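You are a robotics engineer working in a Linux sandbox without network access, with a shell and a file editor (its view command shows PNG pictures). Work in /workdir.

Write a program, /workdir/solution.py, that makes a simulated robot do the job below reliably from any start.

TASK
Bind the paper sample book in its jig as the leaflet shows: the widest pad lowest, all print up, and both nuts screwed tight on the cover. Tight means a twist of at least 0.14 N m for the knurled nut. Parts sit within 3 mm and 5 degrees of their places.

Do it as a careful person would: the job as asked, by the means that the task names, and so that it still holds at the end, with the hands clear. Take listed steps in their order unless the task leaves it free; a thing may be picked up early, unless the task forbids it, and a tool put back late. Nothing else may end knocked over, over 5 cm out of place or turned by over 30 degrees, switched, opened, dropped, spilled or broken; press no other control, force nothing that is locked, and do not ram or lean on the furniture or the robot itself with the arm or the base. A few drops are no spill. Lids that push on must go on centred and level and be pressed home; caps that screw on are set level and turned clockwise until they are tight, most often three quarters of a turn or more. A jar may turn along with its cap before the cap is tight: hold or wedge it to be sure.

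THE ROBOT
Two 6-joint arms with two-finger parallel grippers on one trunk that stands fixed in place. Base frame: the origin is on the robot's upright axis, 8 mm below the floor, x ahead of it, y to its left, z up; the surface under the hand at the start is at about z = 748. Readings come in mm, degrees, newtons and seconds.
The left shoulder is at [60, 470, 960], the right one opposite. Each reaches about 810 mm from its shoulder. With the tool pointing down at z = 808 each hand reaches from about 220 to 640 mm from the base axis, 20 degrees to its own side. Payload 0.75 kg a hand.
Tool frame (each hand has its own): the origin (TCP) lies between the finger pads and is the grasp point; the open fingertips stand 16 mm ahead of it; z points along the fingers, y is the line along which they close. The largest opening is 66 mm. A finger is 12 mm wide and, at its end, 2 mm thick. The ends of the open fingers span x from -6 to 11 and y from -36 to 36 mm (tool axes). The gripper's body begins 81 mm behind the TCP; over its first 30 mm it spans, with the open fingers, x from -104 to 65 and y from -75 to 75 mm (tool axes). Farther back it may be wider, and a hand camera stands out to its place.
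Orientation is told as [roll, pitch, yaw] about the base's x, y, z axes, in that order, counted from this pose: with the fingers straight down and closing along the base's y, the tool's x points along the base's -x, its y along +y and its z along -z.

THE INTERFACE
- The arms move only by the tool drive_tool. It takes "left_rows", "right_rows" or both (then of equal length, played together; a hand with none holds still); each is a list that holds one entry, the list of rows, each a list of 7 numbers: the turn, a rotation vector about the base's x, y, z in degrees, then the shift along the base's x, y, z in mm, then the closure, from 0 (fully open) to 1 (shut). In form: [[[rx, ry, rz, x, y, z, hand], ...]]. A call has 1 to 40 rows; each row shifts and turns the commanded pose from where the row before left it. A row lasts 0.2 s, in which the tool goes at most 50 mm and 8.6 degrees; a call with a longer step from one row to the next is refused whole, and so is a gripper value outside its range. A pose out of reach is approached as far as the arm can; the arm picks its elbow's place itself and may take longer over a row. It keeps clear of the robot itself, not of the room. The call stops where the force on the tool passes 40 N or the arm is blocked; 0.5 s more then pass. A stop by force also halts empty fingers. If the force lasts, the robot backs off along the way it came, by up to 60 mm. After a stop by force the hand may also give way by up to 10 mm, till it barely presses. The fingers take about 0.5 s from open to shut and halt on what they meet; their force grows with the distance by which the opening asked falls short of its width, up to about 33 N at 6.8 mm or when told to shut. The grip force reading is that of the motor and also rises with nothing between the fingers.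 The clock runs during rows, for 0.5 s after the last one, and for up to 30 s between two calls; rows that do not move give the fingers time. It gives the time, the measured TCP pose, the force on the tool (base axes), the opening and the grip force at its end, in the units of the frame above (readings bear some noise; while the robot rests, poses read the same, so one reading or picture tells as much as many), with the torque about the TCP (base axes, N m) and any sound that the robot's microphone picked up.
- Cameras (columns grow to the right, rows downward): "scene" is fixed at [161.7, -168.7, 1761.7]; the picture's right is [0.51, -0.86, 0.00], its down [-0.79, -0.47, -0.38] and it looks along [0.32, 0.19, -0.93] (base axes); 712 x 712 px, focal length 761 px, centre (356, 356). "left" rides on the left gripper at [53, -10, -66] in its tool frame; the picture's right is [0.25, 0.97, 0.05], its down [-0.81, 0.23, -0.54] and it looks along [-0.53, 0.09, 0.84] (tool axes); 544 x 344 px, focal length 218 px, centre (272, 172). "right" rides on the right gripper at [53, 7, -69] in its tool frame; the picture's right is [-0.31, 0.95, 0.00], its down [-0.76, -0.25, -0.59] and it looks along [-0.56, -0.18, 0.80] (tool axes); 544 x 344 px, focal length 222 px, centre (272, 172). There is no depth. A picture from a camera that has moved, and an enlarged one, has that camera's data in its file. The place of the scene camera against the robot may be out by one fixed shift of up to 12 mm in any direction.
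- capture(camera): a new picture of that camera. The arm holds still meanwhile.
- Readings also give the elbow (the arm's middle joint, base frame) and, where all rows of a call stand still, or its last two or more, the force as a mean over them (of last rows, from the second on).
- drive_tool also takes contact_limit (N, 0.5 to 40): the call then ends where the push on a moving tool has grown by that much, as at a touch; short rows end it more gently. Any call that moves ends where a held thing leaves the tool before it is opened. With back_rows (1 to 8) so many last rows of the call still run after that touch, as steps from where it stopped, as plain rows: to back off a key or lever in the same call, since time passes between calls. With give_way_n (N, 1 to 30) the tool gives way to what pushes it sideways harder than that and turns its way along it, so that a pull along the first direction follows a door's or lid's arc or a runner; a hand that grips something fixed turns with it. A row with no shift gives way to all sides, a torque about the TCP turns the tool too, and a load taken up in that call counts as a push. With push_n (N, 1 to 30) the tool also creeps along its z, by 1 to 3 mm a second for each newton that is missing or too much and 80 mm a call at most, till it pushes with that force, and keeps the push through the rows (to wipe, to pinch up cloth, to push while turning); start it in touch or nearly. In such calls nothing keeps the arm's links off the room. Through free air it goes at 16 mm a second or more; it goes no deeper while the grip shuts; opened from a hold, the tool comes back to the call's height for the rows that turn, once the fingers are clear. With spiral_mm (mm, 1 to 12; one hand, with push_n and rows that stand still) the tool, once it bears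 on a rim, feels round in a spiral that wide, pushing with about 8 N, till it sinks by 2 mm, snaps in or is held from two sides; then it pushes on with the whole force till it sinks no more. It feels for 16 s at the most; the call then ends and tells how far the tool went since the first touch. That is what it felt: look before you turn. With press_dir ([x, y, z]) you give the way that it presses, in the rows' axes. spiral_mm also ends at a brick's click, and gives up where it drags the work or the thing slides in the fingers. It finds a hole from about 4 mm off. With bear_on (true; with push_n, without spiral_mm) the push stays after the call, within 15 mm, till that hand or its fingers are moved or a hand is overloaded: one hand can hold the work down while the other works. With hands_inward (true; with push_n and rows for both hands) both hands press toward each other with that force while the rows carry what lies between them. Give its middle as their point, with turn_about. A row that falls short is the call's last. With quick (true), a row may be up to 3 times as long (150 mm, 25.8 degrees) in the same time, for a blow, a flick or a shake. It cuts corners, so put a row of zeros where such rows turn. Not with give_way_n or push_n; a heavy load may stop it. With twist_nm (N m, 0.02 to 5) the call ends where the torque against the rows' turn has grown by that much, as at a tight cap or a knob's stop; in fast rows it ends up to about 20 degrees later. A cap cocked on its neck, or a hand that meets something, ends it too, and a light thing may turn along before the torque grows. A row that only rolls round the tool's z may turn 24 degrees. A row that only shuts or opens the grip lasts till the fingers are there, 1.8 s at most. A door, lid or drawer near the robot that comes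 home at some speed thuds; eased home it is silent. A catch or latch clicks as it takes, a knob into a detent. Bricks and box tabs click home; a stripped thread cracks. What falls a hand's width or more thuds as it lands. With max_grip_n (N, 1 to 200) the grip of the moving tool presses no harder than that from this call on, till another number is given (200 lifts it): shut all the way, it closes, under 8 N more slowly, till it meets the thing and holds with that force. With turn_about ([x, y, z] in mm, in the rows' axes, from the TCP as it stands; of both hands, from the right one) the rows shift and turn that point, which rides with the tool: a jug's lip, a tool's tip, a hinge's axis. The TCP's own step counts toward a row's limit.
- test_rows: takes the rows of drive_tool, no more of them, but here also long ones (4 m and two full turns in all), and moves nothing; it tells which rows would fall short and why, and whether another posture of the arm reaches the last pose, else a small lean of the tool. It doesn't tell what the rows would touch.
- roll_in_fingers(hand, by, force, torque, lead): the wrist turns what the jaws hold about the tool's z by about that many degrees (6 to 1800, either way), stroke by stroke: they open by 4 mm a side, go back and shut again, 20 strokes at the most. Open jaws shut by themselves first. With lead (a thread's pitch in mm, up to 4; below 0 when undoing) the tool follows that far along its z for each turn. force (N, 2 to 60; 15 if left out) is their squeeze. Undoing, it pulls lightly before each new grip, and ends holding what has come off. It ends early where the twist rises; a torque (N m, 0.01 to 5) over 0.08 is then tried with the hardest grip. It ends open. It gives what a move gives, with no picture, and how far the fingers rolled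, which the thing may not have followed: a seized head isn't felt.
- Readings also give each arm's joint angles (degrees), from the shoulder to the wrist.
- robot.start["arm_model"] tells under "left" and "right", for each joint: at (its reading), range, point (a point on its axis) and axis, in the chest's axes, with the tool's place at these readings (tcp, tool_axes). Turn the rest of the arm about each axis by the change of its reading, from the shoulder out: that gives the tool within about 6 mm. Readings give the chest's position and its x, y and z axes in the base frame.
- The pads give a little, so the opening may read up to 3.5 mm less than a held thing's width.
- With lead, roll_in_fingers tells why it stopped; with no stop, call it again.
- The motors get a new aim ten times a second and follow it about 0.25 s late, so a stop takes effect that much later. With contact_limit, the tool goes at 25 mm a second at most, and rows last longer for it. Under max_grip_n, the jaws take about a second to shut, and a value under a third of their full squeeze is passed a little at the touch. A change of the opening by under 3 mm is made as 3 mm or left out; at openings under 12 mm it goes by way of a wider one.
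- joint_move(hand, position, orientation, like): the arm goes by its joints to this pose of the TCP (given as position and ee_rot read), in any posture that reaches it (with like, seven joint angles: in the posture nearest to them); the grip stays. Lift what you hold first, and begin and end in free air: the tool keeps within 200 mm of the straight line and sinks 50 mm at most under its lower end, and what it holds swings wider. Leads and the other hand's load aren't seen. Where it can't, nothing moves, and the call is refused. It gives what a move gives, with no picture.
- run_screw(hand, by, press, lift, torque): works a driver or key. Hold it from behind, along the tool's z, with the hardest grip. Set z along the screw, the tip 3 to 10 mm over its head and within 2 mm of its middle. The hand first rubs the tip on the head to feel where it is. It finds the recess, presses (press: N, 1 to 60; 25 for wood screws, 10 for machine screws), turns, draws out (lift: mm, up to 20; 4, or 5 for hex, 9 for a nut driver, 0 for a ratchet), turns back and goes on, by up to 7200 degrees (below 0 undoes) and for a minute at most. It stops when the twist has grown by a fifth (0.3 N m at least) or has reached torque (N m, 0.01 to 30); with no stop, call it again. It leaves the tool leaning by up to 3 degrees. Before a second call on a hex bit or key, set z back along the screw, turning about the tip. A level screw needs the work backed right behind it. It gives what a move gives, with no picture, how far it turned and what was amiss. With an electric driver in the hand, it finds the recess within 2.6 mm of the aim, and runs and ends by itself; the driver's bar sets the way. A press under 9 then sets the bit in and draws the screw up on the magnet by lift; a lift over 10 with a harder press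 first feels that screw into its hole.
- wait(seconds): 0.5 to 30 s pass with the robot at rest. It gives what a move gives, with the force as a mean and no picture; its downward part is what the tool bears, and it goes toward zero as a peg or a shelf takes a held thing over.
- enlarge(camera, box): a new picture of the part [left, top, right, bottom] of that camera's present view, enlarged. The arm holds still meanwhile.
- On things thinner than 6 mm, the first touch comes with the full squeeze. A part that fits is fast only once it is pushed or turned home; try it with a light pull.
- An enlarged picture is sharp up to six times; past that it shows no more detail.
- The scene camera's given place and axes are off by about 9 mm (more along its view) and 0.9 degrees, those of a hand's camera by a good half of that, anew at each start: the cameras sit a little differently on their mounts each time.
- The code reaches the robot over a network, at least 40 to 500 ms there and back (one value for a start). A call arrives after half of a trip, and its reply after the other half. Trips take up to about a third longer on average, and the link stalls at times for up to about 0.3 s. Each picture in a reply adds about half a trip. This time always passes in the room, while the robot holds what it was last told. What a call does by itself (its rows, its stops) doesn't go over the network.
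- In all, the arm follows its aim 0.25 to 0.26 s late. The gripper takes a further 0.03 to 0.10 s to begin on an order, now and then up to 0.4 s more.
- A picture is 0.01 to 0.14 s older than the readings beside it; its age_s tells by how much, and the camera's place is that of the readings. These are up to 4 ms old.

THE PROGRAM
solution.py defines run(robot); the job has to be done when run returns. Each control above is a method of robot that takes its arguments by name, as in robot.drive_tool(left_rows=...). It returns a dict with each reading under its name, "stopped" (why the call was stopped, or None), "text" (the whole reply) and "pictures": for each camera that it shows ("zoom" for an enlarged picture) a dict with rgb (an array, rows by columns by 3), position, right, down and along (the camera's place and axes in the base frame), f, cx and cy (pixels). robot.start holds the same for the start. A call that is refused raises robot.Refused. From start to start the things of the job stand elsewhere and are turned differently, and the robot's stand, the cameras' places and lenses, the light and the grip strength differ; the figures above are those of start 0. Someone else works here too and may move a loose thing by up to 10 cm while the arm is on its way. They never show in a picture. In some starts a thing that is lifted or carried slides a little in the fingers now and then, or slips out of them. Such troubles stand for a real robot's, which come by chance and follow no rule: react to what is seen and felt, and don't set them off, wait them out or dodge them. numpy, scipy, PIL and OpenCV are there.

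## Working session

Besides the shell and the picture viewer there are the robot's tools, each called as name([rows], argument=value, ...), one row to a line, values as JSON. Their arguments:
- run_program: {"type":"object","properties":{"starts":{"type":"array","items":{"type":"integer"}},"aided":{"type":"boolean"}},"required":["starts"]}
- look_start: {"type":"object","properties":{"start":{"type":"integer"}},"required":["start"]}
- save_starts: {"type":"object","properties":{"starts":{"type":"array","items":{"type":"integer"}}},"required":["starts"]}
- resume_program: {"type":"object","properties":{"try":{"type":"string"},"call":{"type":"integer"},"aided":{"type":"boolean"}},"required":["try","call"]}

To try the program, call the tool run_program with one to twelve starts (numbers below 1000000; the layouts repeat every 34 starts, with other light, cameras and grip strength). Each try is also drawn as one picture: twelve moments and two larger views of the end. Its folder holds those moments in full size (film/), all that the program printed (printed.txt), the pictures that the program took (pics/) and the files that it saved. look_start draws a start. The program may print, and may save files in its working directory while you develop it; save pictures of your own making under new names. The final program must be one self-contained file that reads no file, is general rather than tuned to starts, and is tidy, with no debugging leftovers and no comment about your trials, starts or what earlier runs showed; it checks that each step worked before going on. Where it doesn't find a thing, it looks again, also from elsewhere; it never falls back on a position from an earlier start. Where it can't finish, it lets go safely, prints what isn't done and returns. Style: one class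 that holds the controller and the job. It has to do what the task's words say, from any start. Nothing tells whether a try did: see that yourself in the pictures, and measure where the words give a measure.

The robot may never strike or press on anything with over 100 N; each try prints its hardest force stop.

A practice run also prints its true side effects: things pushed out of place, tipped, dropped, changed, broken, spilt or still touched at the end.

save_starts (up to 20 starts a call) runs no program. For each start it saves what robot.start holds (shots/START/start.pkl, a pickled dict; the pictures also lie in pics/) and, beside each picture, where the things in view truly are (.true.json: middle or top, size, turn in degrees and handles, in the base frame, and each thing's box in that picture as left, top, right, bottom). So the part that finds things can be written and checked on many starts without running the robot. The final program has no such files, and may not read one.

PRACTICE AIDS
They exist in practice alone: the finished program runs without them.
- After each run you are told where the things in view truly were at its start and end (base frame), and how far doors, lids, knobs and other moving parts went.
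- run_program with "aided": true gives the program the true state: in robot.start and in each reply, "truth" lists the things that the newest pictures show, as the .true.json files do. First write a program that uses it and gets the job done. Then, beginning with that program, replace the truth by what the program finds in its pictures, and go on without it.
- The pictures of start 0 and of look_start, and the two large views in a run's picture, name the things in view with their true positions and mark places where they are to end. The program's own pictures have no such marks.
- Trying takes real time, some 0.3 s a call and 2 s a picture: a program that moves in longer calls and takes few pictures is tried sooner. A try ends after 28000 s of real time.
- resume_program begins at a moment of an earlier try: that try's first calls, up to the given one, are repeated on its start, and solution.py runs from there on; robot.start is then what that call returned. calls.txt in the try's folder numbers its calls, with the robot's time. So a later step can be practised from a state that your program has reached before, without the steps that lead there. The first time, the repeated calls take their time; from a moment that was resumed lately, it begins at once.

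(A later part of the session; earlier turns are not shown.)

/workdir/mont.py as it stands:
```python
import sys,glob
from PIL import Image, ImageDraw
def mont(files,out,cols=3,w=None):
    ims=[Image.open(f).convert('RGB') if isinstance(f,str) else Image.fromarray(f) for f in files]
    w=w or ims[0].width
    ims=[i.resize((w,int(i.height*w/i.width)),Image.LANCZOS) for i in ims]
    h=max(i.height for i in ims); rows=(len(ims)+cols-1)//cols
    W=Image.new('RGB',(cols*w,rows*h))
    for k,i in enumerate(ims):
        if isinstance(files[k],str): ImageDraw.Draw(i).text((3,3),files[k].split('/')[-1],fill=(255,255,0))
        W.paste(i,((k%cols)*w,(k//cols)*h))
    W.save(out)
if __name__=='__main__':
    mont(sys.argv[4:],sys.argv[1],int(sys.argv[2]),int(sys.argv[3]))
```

run_program(starts=[312,313,314,315,316,317,318,319,320,321,322,323], aided=false)

```text
start 312: the program ran to its end; ended at 2251 s after 1404 calls; force stops 0; side effects: none; picture: runs/055_start312/film.png
truly, at the start (base frame, mm): sample pad middle [304.0, -300.0, 762.0], turned 124.0 degrees; sample pad middle [482.0, 256.0, 763.0], turned 113.0 degrees; sample pad middle [564.0, 335.0, 753.0], turned -128.0 degrees; sample pad middle [290.0, -116.0, 762.0], turned 83.0 degrees; front cover middle [401.0, -247.0, 761.0], turned 79.0 degrees; knurled nut middle [541.0, -84.0, 755.0], turned 92.0 degrees; back board middle [443.0, 0.0, 783.0], turned -97.0 degrees; paper rest middle [434.0, 307.0, 754.0], turned -106.0 degrees; paper rest middle [393.0, -285.0, 754.0], turned -98.0 degrees; leaflet middle [686.0, -32.0, 882.0], turned -97.0 degrees
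truly, at the end (base frame, mm): sample pad middle [443.0, -1.0, 765.0], turned -97.0 degrees; sample pad middle [446.0, -1.0, 774.0], turned -97.0 degrees; sample pad middle [449.0, -1.0, 784.0], turned -97.0 degrees; sample pad middle [452.0, -2.0, 794.0], turned -97.0 degrees; front cover middle [455.0, -2.0, 801.0], turned -97.0 degrees; knurled nut middle [453.0, -56.0, 810.0], turned -151.0 degrees; knurled nut middle [467.0, 51.0, 810.0], turned -127.0 degrees; small leg frame middle [391.0, -708.0, 809.0], turned -87.0 degrees; large leg frame middle [451.0, -705.0, 814.0], turned -87.0 degrees; dinosaur skull middle [268.0, -676.0, 778.0], turned -87.0 degrees; neck frill middle [330.0, -711.0, 794.0], turned -87.0 degrees; leg holder middle [360.0, -710.0, 756.0], turned -87.0 degrees; paper rest middle [393.0, -285.0, 754.0], turned -98.0 degrees; horn piece middle [273.0, -777.0, 783.0], turned -87.0 degrees; paper rest middle [434.0, 307.0, 754.0], turned -106.0 degrees
A move of the right arm fell short: stopped in row 7 (right hand): the held thing left the tool; the commanded pose is now the measured one.
The right nut sits on the cover and bears 0.30 N m.
The left nut sits on the cover and bears 0.24 N m.
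The book is bound and both nuts are tight.

start 313: the program ran to its end; ended at 2270 s after 1418 calls; force stops 0; side effects: none; picture: runs/055_start313/film.png
truly, at the start (base frame, mm): sample pad middle [342.0, 40.0, 744.0], turned 61.0 degrees; sample pad middle [392.0, 264.0, 757.0], turned 99.0 degrees; sample pad middle [640.0, 364.0, 744.0], turned -81.0 degrees; sample pad middle [440.0, -324.0, 753.0], turned -138.0 degrees; front cover middle [546.0, -44.0, 741.0], turned 77.0 degrees; knurled nut middle [391.0, 6.0, 746.0], turned 143.0 degrees; knurled nut middle [606.0, -271.0, 746.0], turned 52.0 degrees; paper rest middle [448.0, 324.0, 745.0], turned -88.0 degrees; paper rest middle [429.0, -216.0, 745.0], turned -125.0 degrees; back board middle [462.0, 41.0, 774.0], turned -91.0 degrees; leaflet middle [722.0, 27.0, 873.0], turned -92.0 degrees
truly, at the end (base frame, mm): sample pad middle [462.0, 41.0, 755.0], turned -91.0 degrees; sample pad middle [465.0, 42.0, 765.0], turned -92.0 degrees; sample pad middle [468.0, 41.0, 775.0], turned -91.0 degrees; sample pad middle [470.0, 41.0, 784.0], turned -91.0 degrees; front cover middle [473.0, 41.0, 791.0], turned -91.0 degrees; knurled nut middle [480.0, 94.0, 799.0], turned -91.0 degrees; knurled nut middle [477.0, -12.0, 799.0], turned -113.0 degrees; dinosaur skull middle [444.0, -568.0, 766.0], turned -119.0 degrees; horn piece middle [399.0, -650.0, 771.0], turned -119.0 degrees; neck frill middle [476.0, -626.0, 782.0], turned -119.0 degrees; rocket fin middle [362.0, 684.0, 767.0], turned -109.0 degrees; rocket fin middle [313.0, 700.0, 767.0], turned -109.0 degrees; rocket fin middle [410.0, 667.0, 767.0], turned -109.0 degrees; rocket fin middle [265.0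, 717.0, 767.0], turned -109.0 degrees; small leg frame middle [525.0, -653.0, 795.0], turned -119.0 degrees; fin holder middle [338.0, 692.0, 745.0], turned -109.0 degrees
A move of the left arm fell short: stopped in row 6 (left hand): the held thing left the tool; the commanded pose is now the measured one.
A move of the left arm fell short: stopped in row 19 (left hand): the held thing left the tool; the commanded pose is now the measured one.
The right nut sits on the cover and bears 0.23 N m.
The left nut sits on the cover and bears 0.24 N m.
The book is bound and both nuts are tight.

start 314: the program ran to its end; ended at 2595 s after 1605 calls; force stops 0; side effects: none; picture: runs/055_start314/film.png
truly, at the start (base frame, mm): 
truly, at the end (base frame, mm): sample pad middle [478.0, 29.0, 758.0], turned -87.0 degrees; sample pad middle [481.0, 30.0, 767.0], turned -86.0 degrees; sample pad middle [484.0, 30.0, 777.0], turned -86.0 degrees; sample pad middle [486.0, 30.0, 787.0], turned -87.0 degrees; front cover middle [489.0, 30.0, 794.0], turned -86.0 degrees; knurled nut middle [498.0, -24.0, 803.0], turned -132.0 degrees; knurled nut middle [491.0, 84.0, 803.0], turned -62.0 degrees; rocket fin middle [278.0, 695.0, 771.0], turned -80.0 degrees; rocket fin middle [331.0, 704.0, 771.0], turned -80.0 degrees; rocket fin middle [384.0, 714.0, 771.0], turned -80.0 degrees; fin holder middle [305.0, 699.0, 747.0], turned -80.0 degrees; dinosaur skull middle [434.0, -696.0, 768.0], turned -75.0 degrees; neck frill middle [497.0, -716.0, 783.0], turned -75.0 degrees; small leg frame middle [550.0, -701.0, 797.0], turned -75.0 degrees
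A move of the right arm fell short: stopped in row 6 (right hand): the held thing left the tool; the commanded pose is now the measured one.
A move of the right arm fell short: stopped in row 7 (right hand): the held thing left the tool; the commanded pose is now the measured one.
The right nut sits on the cover and bears 0.23 N m.
The left nut sits on the cover and bears 0.27 N m.
The book is bound and both nuts are tight.

start 315: the program ran to its end; ended at 2094 s after 1333 calls; force stops 0; side effects: none; picture: runs/055_start315/film.png
truly, at the start (base frame, mm): sample pad middle [676.0, -300.0, 741.0], turned 126.0 degrees; sample pad middle [542.0, 193.0, 750.0], turned -111.0 degrees; sample pad middle [322.0, 82.0, 741.0], turned 79.0 degrees; sample pad middle [407.0, -144.0, 753.0], turned 82.0 degrees; front cover middle [477.0, 368.0, 749.0], turned 47.0 degrees; knurled nut middle [540.0, -82.0, 742.0], turned 132.0 degrees; knurled nut middle [343.0, -125.0, 742.0], turned -158.0 degrees; paper rest middle [421.0, -214.0, 742.0], turned -72.0 degrees; back board middle [455.0, 34.0, 770.0], turned -87.0 degrees; paper rest middle [460.0, 313.0, 741.0], turned -122.0 degrees; leaflet middle [708.0, 47.0, 869.0], turned -87.0 degrees
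truly, at the end (base frame, mm): sample pad middle [455.0, 35.0, 752.0], turned -88.0 degrees; sample pad middle [458.0, 35.0, 762.0], turned -87.0 degrees; sample pad middle [460.0, 35.0, 771.0], turned -87.0 degrees; sample pad middle [463.0, 35.0, 781.0], turned -87.0 degrees; front cover middle [466.0, 35.0, 787.0], turned -88.0 degrees; knurled nut middle [469.0, 88.0, 796.0], turned 121.0 degrees; dinosaur skull middle [396.0, -587.0, 764.0], turned -85.0 degrees; neck frill middle [457.0, -619.0, 780.0], turned -85.0 degrees; small leg frame middle [515.0, -614.0, 794.0], turned -85.0 degrees; rocket fin middle [288.0, 687.0, 766.0], turned -87.0 degrees; rocket fin middle [342.0, 689.0, 766.0], turned -87.0 degrees; rocket fin middle [234.0, 684.0, 766.0], turned -87.0 degrees; horn piece middle [404.0, -683.0, 769.0], turned -85.0 degrees; rocket fin middle [180.0, 681.0, 766.0], turned -87.0 degrees; fin holder middle [261.0, 685.0, 742.0], turned -87.0 degrees; large leg frame middle [573.0, -609.0, 800.0], turned -85.0 degrees
The right nut sits on the cover and bears 0.28 N m.
The left nut sits on the cover and bears 0.28 N m.
The book is bound and both nuts are tight.

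start 316: the program ran to its end; ended at 2452 s after 1365 calls; force stops 0; side effects: none; picture: runs/055_start316/film.png
truly, at the start (base frame, mm): sample pad middle [353.0, -139.0, 759.0], turned 140.0 degrees; sample pad middle [288.0, 369.0, 759.0], turned -84.0 degrees; sample pad middle [579.0, 381.0, 753.0], turned 12.0 degrees; sample pad middle [302.0, 59.0, 747.0], turned -88.0 degrees; front cover middle [391.0, 360.0, 754.0], turned 47.0 degrees; knurled nut middle [484.0, -80.0, 749.0], turned -127.0 degrees; knurled nut middle [536.0, 87.0, 749.0], turned 111.0 degrees; back board middle [408.0, 75.0, 776.0], turned -87.0 degrees; paper rest middle [360.0, -185.0, 749.0], turned -92.0 degrees; paper rest middle [400.0, 316.0, 748.0], turned -106.0 degrees; leaflet middle [672.0, 74.0, 872.0], turned -88.0 degrees
truly, at the end (base frame, mm): sample pad middle [407.0, 75.0, 759.0], turned -87.0 degrees; sample pad middle [410.0, 75.0, 768.0], turned -87.0 degrees; sample pad middle [413.0, 75.0, 777.0], turned -87.0 degrees; sample pad middle [416.0, 75.0, 787.0], turned -88.0 degrees; front cover middle [418.0, 76.0, 793.0], turned -87.0 degrees; knurled nut middle [426.0, 24.0, 802.0], turned 155.0 degrees; knurled nut middle [421.0, 127.0, 802.0], turned -69.0 degrees; horn piece middle [344.0, -592.0, 776.0], turned -142.0 degrees; neck frill middle [428.0, -602.0, 788.0], turned -142.0 degrees; dinosaur skull middle [421.0, -533.0, 771.0], turned -142.0 degrees; small leg frame middle [463.0, -648.0, 802.0], turned -142.0 degrees; large leg frame middle [499.0, -694.0, 807.0], turned -142.0 degrees; leg holder middle [446.0, -625.0, 751.0], turned -142.0 degrees; paper rest middle [400.0, 316.0, 748.0], turned -106.0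 degrees
A move of the right arm fell short: stopped in row 7 (right hand): the held thing left the tool; the commanded pose is now the measured one.
A move of the left arm fell short: stopped in row 7 (left hand): the held thing left the tool; the commanded pose is now the measured one.
A move of the left arm fell short: stopped in row 7 (left hand): the held thing left the tool; the commanded pose is now the measured one.
A move of the left arm fell short: stopped in row 6 (left hand): the held thing left the tool; the commanded pose is now the measured one.
The right nut sits on the cover and bears 0.30 N m.
The left nut sits on the cover and bears 0.29 N m.
The book is bound and both nuts are tight.

start 317: the program ran to its end; ended at 2321 s after 1457 calls; force stops 0; side effects: none; picture: runs/055_start317/film.png
truly, at the start (base frame, mm): sample pad middle [354.0, -201.0, 755.0], turned -57.0 degrees; sample pad middle [461.0, 371.0, 753.0], turned -88.0 degrees; sample pad middle [299.0, 33.0, 743.0], turned -95.0 degrees; sample pad middle [481.0, -303.0, 743.0], turned 103.0 degrees; front cover middle [409.0, 294.0, 751.0], turned -88.0 degrees; knurled nut middle [512.0, 98.0, 745.0], turned -41.0 degrees; knurled nut middle [640.0, -223.0, 745.0], turned -123.0 degrees; back board middle [413.0, 14.0, 774.0], turned -93.0 degrees; paper rest middle [323.0, -244.0, 744.0], turned -89.0 degrees; paper rest middle [402.0, 297.0, 744.0], turned -91.0 degrees; leaflet middle [656.0, 46.0, 878.0], turned -93.0 degrees
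truly, at the end (base frame, mm): sample pad middle [414.0, 15.0, 755.0], turned -93.0 degrees; sample pad middle [416.0, 14.0, 765.0], turned -93.0 degrees; sample pad middle [419.0, 15.0, 775.0], turned -93.0 degrees; sample pad middle [422.0, 15.0, 785.0], turned -93.0 degrees; front cover middle [425.0, 15.0, 792.0], turned -93.0 degrees; knurled nut middle [433.0, 69.0, 801.0], turned 136.0 degrees; knurled nut middle [427.0, -41.0, 801.0], turned 80.0 degrees; small leg frame middle [419.0, -657.0, 802.0], turned -66.0 degrees; large leg frame middle [477.0, -631.0, 807.0], turned -66.0 degrees; neck frill middle [361.0, -682.0, 786.0], turned -66.0 degrees; dinosaur skull middle [287.0, -671.0, 769.0], turned -66.0 degrees; rocket fin middle [295.0, 696.0, 764.0], turned -95.0 degrees; rocket fin middle [341.0, 692.0, 764.0], turned -95.0 degrees; rocket fin middle [248.0, 700.0, 764.0], turned -95.0 degrees; leg holder middle [390.0, -670.0, 746.0], turned -66.0 degrees; rocket fin middle [202.0, 705.0, 764.0], turned -95.0 degrees
The right nut sits on the cover and bears 0.22 N m.
The left nut sits on the cover and bears 0.19 N m.
The book is bound and both nuts are tight.

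start 318: the program ran to its end; ended at 2774 s after 1679 calls; force stops 0; side effects: none; picture: runs/055_start318/film.png
truly, at the start (base frame, mm): sample pad middle [417.0, -226.0, 761.0], turned -143.0 degrees; sample pad middle [405.0, 231.0, 762.0], turned -50.0 degrees; sample pad middle [597.0, 209.0, 763.0], turned 94.0 degrees; sample pad middle [592.0, -164.0, 751.0], turned 82.0 degrees; front cover middle [368.0, 53.0, 748.0], turned 98.0 degrees; knurled nut middle [422.0, -106.0, 753.0], turned 133.0 degrees; knurled nut middle [422.0, 27.0, 753.0], turned 79.0 degrees; paper rest middle [455.0, -290.0, 752.0], turned -117.0 degrees; back board middle [510.0, 10.0, 782.0], turned -92.0 degrees; paper rest middle [503.0, 282.0, 752.0], turned -100.0 degrees; dinosaur skull middle [405.0, -554.0, 777.0], turned -107.0 degrees
truly, at the end (base frame, mm): sample pad middle [510.0, 11.0, 763.0], turned -93.0 degrees; sample pad middle [513.0, 10.0, 773.0], turned -93.0 degrees; sample pad middle [516.0, 10.0, 783.0], turned -93.0 degrees; sample pad middle [519.0, 10.0, 793.0], turned -93.0 degrees; front cover middle [522.0, 10.0, 800.0], turned -93.0 degrees; knurled nut middle [524.0, -45.0, 808.0], turned -11.0 degrees; knurled nut middle [530.0, 64.0, 808.0], turned 180.0 degrees; dinosaur skull middle [405.0, -554.0, 777.0], turned -107.0 degrees; neck frill middle [453.0, -610.0, 794.0], turned -107.0 degrees; horn piece middle [374.0, -653.0, 782.0], turned -107.0 degrees; small leg frame middle [512.0, -629.0, 809.0], turned -107.0 degrees; leg holder middle [482.0, -619.0, 755.0], turned -107.0 degrees; large leg frame middle [572.0, -647.0, 815.0], turned -107.0 degrees; paper rest middle [455.0, -289.0, 752.0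], turned -117.0 degrees
The right nut sits on the cover and bears 0.29 N m.
The left nut sits on the cover and bears 0.24 N m.
The book is bound and both nuts are tight.

start 319: the program ran to its end; ended at 2886 s after 1567 calls; force stops 0; side effects: none; picture: runs/055_start319/film.png
truly, at the start (base frame, mm): sample pad middle [355.0, -236.0, 762.0], turned -85.0 degrees; sample pad middle [368.0, 280.0, 758.0], turned 43.0 degrees; sample pad middle [669.0, 313.0, 757.0], turned -158.0 degrees; sample pad middle [651.0, -362.0, 750.0], turned -14.0 degrees; front cover middle [359.0, 52.0, 748.0], turned -60.0 degrees; knurled nut middle [428.0, -376.0, 752.0], turned -9.0 degrees; knurled nut middle [344.0, -137.0, 752.0], turned 38.0 degrees; paper rest middle [399.0, -253.0, 751.0], turned -93.0 degrees; back board middle [474.0, -12.0, 780.0], turned -93.0 degrees; paper rest middle [528.0, 269.0, 752.0], turned -89.0 degrees; leaflet middle [714.0, -65.0, 882.0], turned -91.0 degrees
truly, at the end (base frame, mm): sample pad middle [473.0, -12.0, 762.0], turned -93.0 degrees; sample pad middle [476.0, -12.0, 771.0], turned -93.0 degrees; sample pad middle [479.0, -12.0, 781.0], turned -93.0 degrees; sample pad middle [482.0, -13.0, 791.0], turned -93.0 degrees; front cover middle [484.0, -13.0, 797.0], turned -93.0 degrees; knurled nut middle [487.0, -66.0, 806.0], turned 46.0 degrees; knurled nut middle [493.0, 39.0, 806.0], turned -1.0 degrees; small leg frame middle [493.0, -708.0, 805.0], turned -63.0 degrees; dinosaur skull middle [371.0, -728.0, 775.0], turned -63.0 degrees; large leg frame middle [546.0, -682.0, 811.0], turned -63.0 degrees; neck frill middle [440.0, -735.0, 791.0], turned -63.0 degrees; leg holder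 middle [467.0, -722.0, 753.0], turned -63.0 degrees; paper rest middle [399.0, -253.0, 751.0], turned -93.0 degrees
The right nut sits on the cover and bears 0.21 N m.
The left nut sits on the cover and bears 0.23 N m.
The book is bound and both nuts are tight.

start 320: the program ran to its end; ended at 2630 s after 1500 calls; force stops 0; side effects: none; picture: runs/055_start320/film.png
truly, at the start (base frame, mm): sample pad middle [417.0, -177.0, 747.0], turned -138.0 degrees; sample pad middle [343.0, 295.0, 748.0], turned -31.0 degrees; sample pad middle [520.0, 397.0, 748.0], turned -134.0 degrees; sample pad middle [403.0, -43.0, 741.0], turned 13.0 degrees; front cover middle [561.0, 12.0, 733.0], turned 80.0 degrees; knurled nut middle [642.0, -197.0, 738.0], turned 154.0 degrees; knurled nut middle [593.0, -121.0, 738.0], turned 1.0 degrees; paper rest middle [436.0, 344.0, 737.0], turned -97.0 degrees; back board middle [473.0, 84.0, 766.0], turned -84.0 degrees; paper rest middle [457.0, -208.0, 738.0], turned -52.0 degrees; leaflet middle [722.0, 119.0, 871.0], turned -83.0 degrees
truly, at the end (base frame, mm): sample pad middle [473.0, 84.0, 748.0], turned -84.0 degrees; sample pad middle [476.0, 85.0, 757.0], turned -84.0 degrees; sample pad middle [479.0, 85.0, 766.0], turned -84.0 degrees; sample pad middle [481.0, 85.0, 776.0], turned -84.0 degrees; front cover middle [484.0, 85.0, 782.0], turned -84.0 degrees; knurled nut middle [484.0, 137.0, 791.0], turned 152.0 degrees; dinosaur skull middle [487.0, -593.0, 761.0], turned -51.0 degrees; rocket fin middle [265.0, 724.0, 758.0], turned -84.0 degrees; rocket fin middle [312.0, 730.0, 758.0], turned -84.0 degrees; rocket fin middle [218.0, 719.0, 758.0], turned -84.0 degrees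; neck frill middle [558.0, -584.0, 778.0], turned -51.0 degrees; paper rest middle [436.0, 344.0, 737.0], turned -97.0 degrees; fin holder middle [241.0, 722.0, 737.0], turned -84.0 degrees; small leg frame middle [605.0, -546.0, 793.0], turned -51.0 degrees
The right nut sits on the cover and bears 0.25 N m.
The left nut sits on the cover and bears 0.22 N m.
The book is bound and both nuts are tight.

start 321: the program ran to its end; ended at 2375 s after 1474 calls; force stops 0; side effects: none; picture: runs/055_start321/film.png
truly, at the start (base frame, mm): sample pad middle [378.0, 60.0, 752.0], turned -79.0 degrees; sample pad middle [418.0, 396.0, 764.0], turned 49.0 degrees; sample pad middle [376.0, 227.0, 759.0], turned -10.0 degrees; sample pad middle [585.0, -26.0, 752.0], turned 93.0 degrees; front cover middle [563.0, 320.0, 758.0], turned 121.0 degrees; knurled nut middle [612.0, -200.0, 754.0], turned 48.0 degrees; knurled nut middle [580.0, -263.0, 754.0], turned 3.0 degrees; paper rest middle [440.0, -220.0, 754.0], turned -138.0 degrees; back board middle [489.0, 77.0, 783.0], turned -89.0 degrees; paper rest middle [440.0, 337.0, 753.0], turned -80.0 degrees
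truly, at the end (base frame, mm): sample pad middle [489.0, 77.0, 764.0], turned -90.0 degrees; sample pad middle [491.0, 77.0, 774.0], turned -90.0 degrees; sample pad middle [495.0, 77.0, 784.0], turned -90.0 degrees; sample pad middle [498.0, 77.0, 794.0], turned -90.0 degrees; front cover middle [500.0, 77.0, 801.0], turned -90.0 degrees; knurled nut middle [506.0, 131.0, 810.0], turned -129.0 degrees; knurled nut middle [506.0, 22.0, 810.0], turned -82.0 degrees; horn piece middle [415.0, -588.0, 782.0], turned -108.0 degrees; dinosaur skull middle [446.0, -493.0, 777.0], turned -108.0 degrees; neck frill middle [491.0, -548.0, 793.0], turned -108.0 degrees; rocket fin middle [311.0, 696.0, 776.0], turned -64.0 degrees; small leg frame middle [548.0, -567.0, 808.0], turned -108.0 degrees; rocket fin middle [358.0, 719.0, 776.0], turned -64.0 degrees; paper rest middle [440.0, 337.0, 753.0], turned -80.0 degrees; leg holder middle [520.0, -557.0, 755.0], turned -108.0 degrees; rocket fin middle [405.0, 742.0, 776.0], turned -64.0 degrees
The right nut sits on the cover and bears 0.31 N m.
The left nut sits on the cover and bears 0.32 N m.
The book is bound and both nuts are tight.

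start 322: the program ran to its end; ended at 2773 s after 1531 calls; force stops 0; side effects: none; picture: runs/055_start322/film.png
truly, at the start (base frame, mm): sample pad middle [616.0, -315.0, 743.0], turned 116.0 degrees; sample pad middle [361.0, 104.0, 751.0], turned 108.0 degrees; sample pad middle [556.0, 311.0, 750.0], turned -67.0 degrees; sample pad middle [376.0, -82.0, 743.0], turned 131.0 degrees; front cover middle [455.0, 267.0, 750.0], turned -62.0 degrees; knurled nut middle [590.0, -56.0, 745.0], turned -92.0 degrees; knurled nut middle [525.0, -354.0, 745.0], turned 124.0 degrees; paper rest middle [423.0, 219.0, 744.0], turned -81.0 degrees; back board middle [491.0, -1.0, 774.0], turned -85.0 degrees; paper rest middle [446.0, -251.0, 744.0], turned -85.0 degrees; leaflet middle [743.0, 20.0, 873.0], turned -85.0 degrees
truly, at the end (base frame, mm): sample pad middle [490.0, -1.0, 755.0], turned -86.0 degrees; sample pad middle [493.0, -1.0, 765.0], turned -86.0 degrees; sample pad middle [496.0, 0.0, 775.0], turned -86.0 degrees; sample pad middle [499.0, 0.0, 785.0], turned -85.0 degrees; front cover middle [502.0, 0.0, 792.0], turned -85.0 degrees; knurled nut middle [503.0, 55.0, 801.0], turned -133.0 degrees; rocket fin middle [288.0, 656.0, 765.0], turned -87.0 degrees; rocket fin middle [239.0, 653.0, 765.0], turned -87.0 degrees; rocket fin middle [190.0, 651.0, 765.0], turned -87.0 degrees; fin holder middle [214.0, 652.0, 744.0], turned -87.0 degrees; horn piece middle [436.0, -698.0, 771.0], turned -139.0 degrees; dinosaur skull middle [508.0, -635.0, 766.0], turned -139.0 degrees; neck frill middle [519.0, -702.0, 782.0], turned -139.0 degrees
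The right nut sits on the cover and bears 0.25 N m.
The left nut sits on the cover and bears 0.21 N m.
The book is bound and both nuts are tight.

start 323: the program ran to its end; ended at 2519 s after 1426 calls; force stops 0; side effects: none; picture: runs/055_start323/film.png
truly, at the start (base frame, mm): sample pad middle [505.0, -415.0, 740.0], turned 12.0 degrees; sample pad middle [349.0, -11.0, 744.0], turned 55.0 degrees; sample pad middle [518.0, 188.0, 748.0], turned 84.0 degrees; sample pad middle [500.0, -260.0, 753.0], turned -159.0 degrees; front cover middle [421.0, 172.0, 748.0], turned -90.0 degrees; knurled nut middle [638.0, -367.0, 742.0], turned 38.0 degrees; knurled nut middle [568.0, 47.0, 742.0], turned -18.0 degrees; paper rest middle [422.0, 267.0, 741.0], turned -136.0 degrees; back board middle [470.0, -31.0, 771.0], turned -84.0 degrees; paper rest middle [482.0, -257.0, 741.0], turned -107.0 degrees
truly, at the end (base frame, mm): sample pad middle [470.0, -31.0, 752.0], turned -84.0 degrees; sample pad middle [473.0, -30.0, 762.0], turned -85.0 degrees; sample pad middle [476.0, -30.0, 771.0], turned -85.0 degrees; sample pad middle [478.0, -29.0, 781.0], turned -85.0 degrees; front cover middle [481.0, -29.0, 788.0], turned -84.0 degrees; knurled nut middle [481.0, 25.0, 797.0], turned -4.0 degrees; rocket fin middle [356.0, 584.0, 763.0], turned -126.0 degrees; rocket fin middle [316.0, 613.0, 763.0], turned -126.0 degrees; rocket fin middle [275.0, 643.0, 763.0], turned -126.0 degrees; fin holder middle [296.0, 628.0, 741.0], turned -126.0 degrees; rocket fin middle [235.0, 672.0, 763.0], turned -126.0 degrees; small leg frame middle [562.0, -703.0, 797.0], turned -42.0 degrees
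The right nut sits on the cover and bears 0.26 N m.
The left nut sits on the cover and bears 0.31 N m.
The book is bound and both nuts are tight.
```

```bash
cd /workdir; ls runs/055_start315/film; F=""; for s in $(seq 312 323); do f=$(ls runs/055_start$s/pics/*zoom.png | sort -V | tail -2 | head -1); cp $f /tmp/e$s.png; F="$F /tmp/e$s.png"; done; python3 mont.py pics/a.png 4 440 $F
```

```text
00_0s.png
01_53s.png
02_109s.png
03_190s.png
04_304s.png
05_475s.png
06_766s.png
07_945s.png
08_1163s.png
09_1431s.png
10_1761s.png
11_2094s.png
```

View /workdir/pics/a.png

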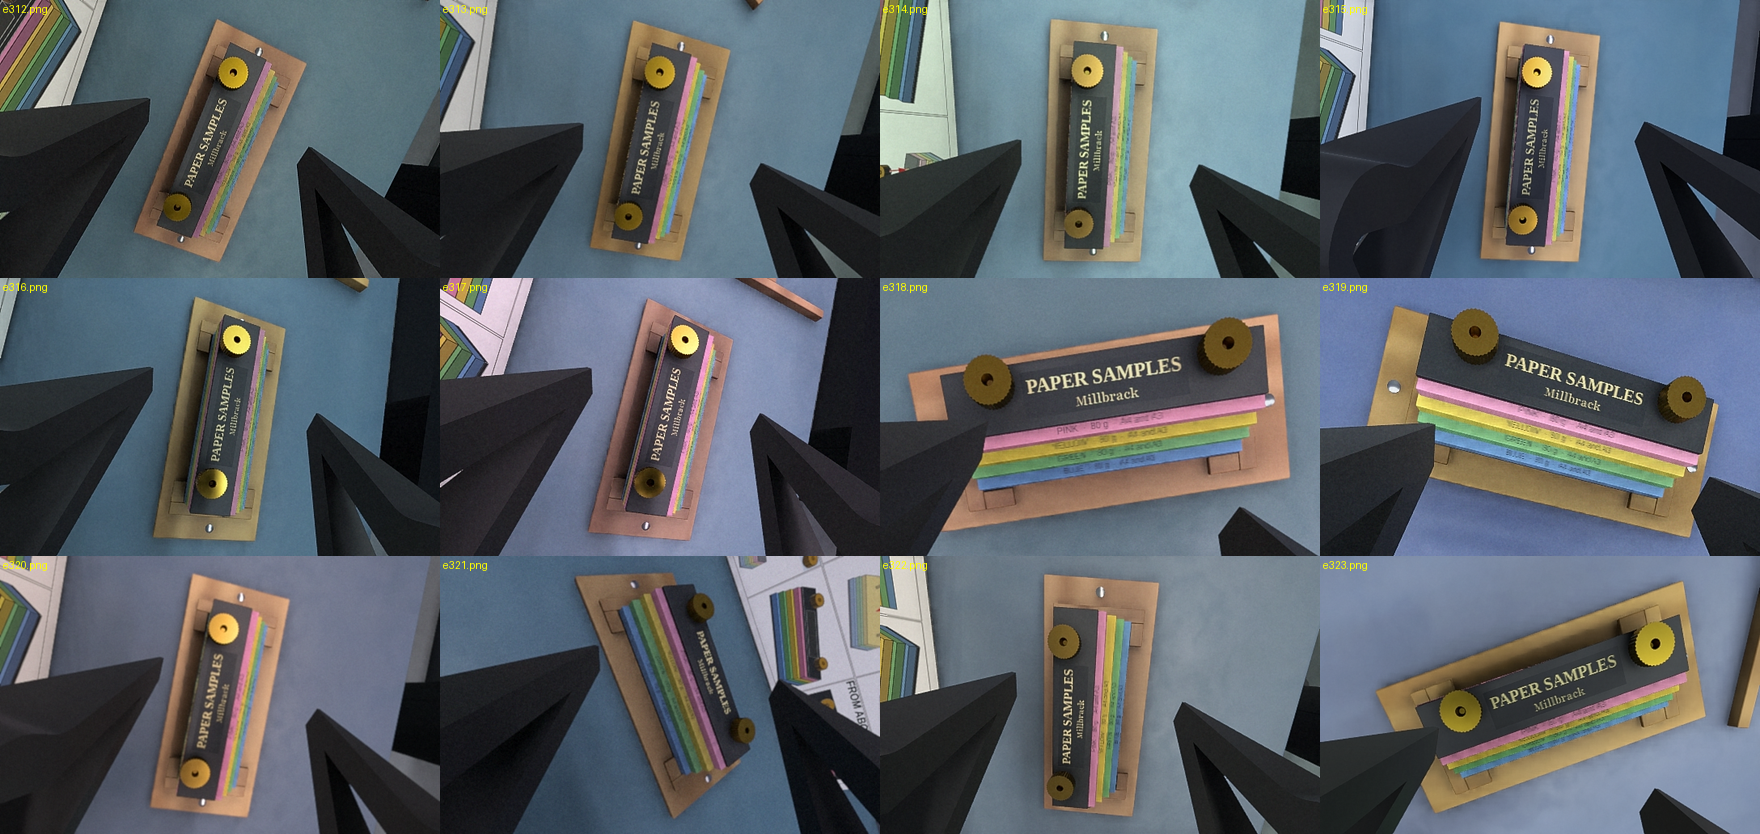

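View /workdir/runs/055_start322/film.png

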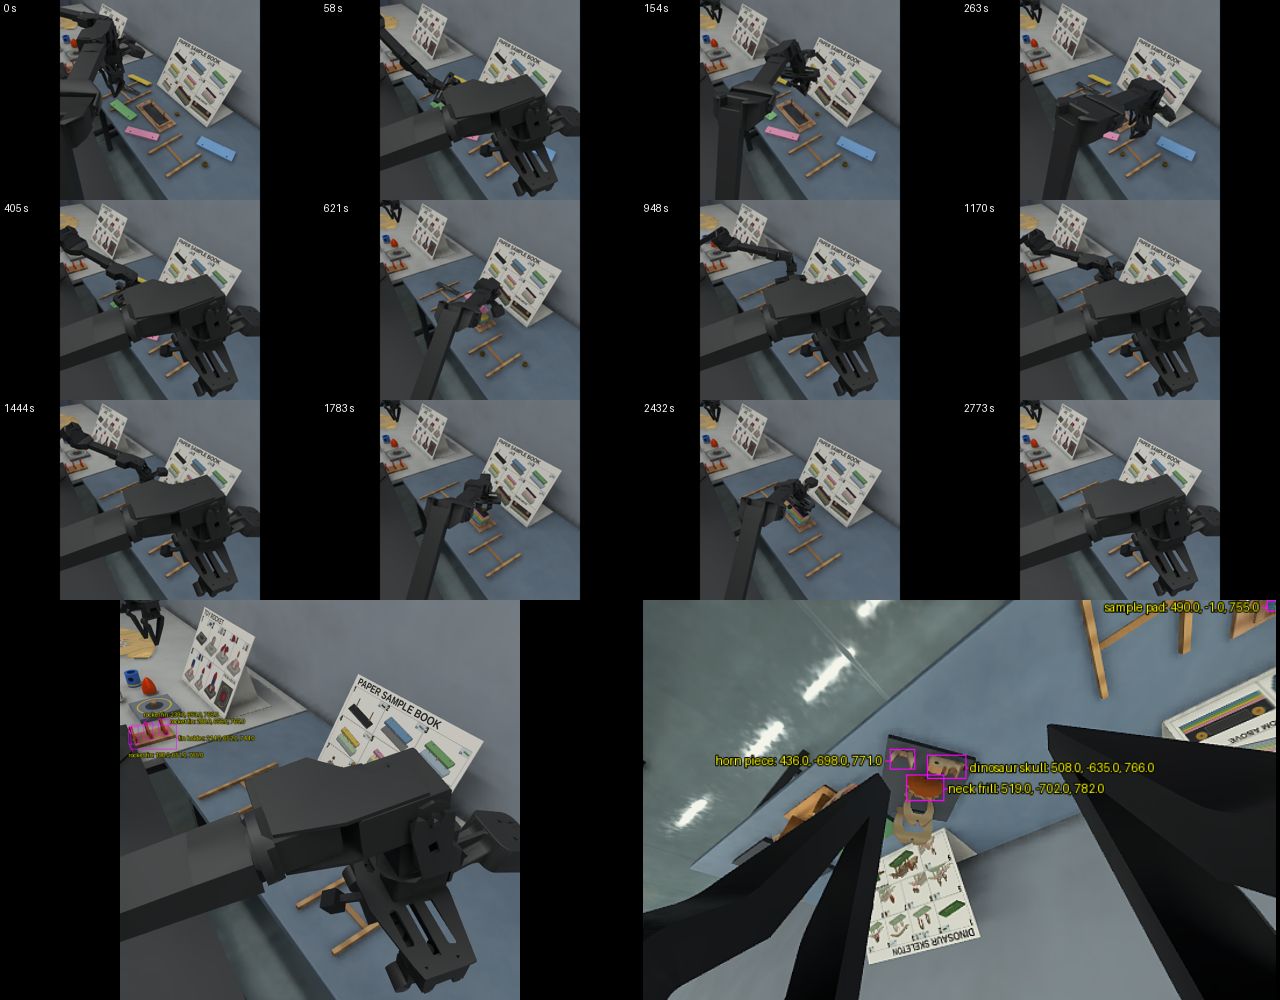

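```bash
cd /workdir; cat src_055/[a-z]_*.py | cmp - solution.py && echo same
```

```text
same
```

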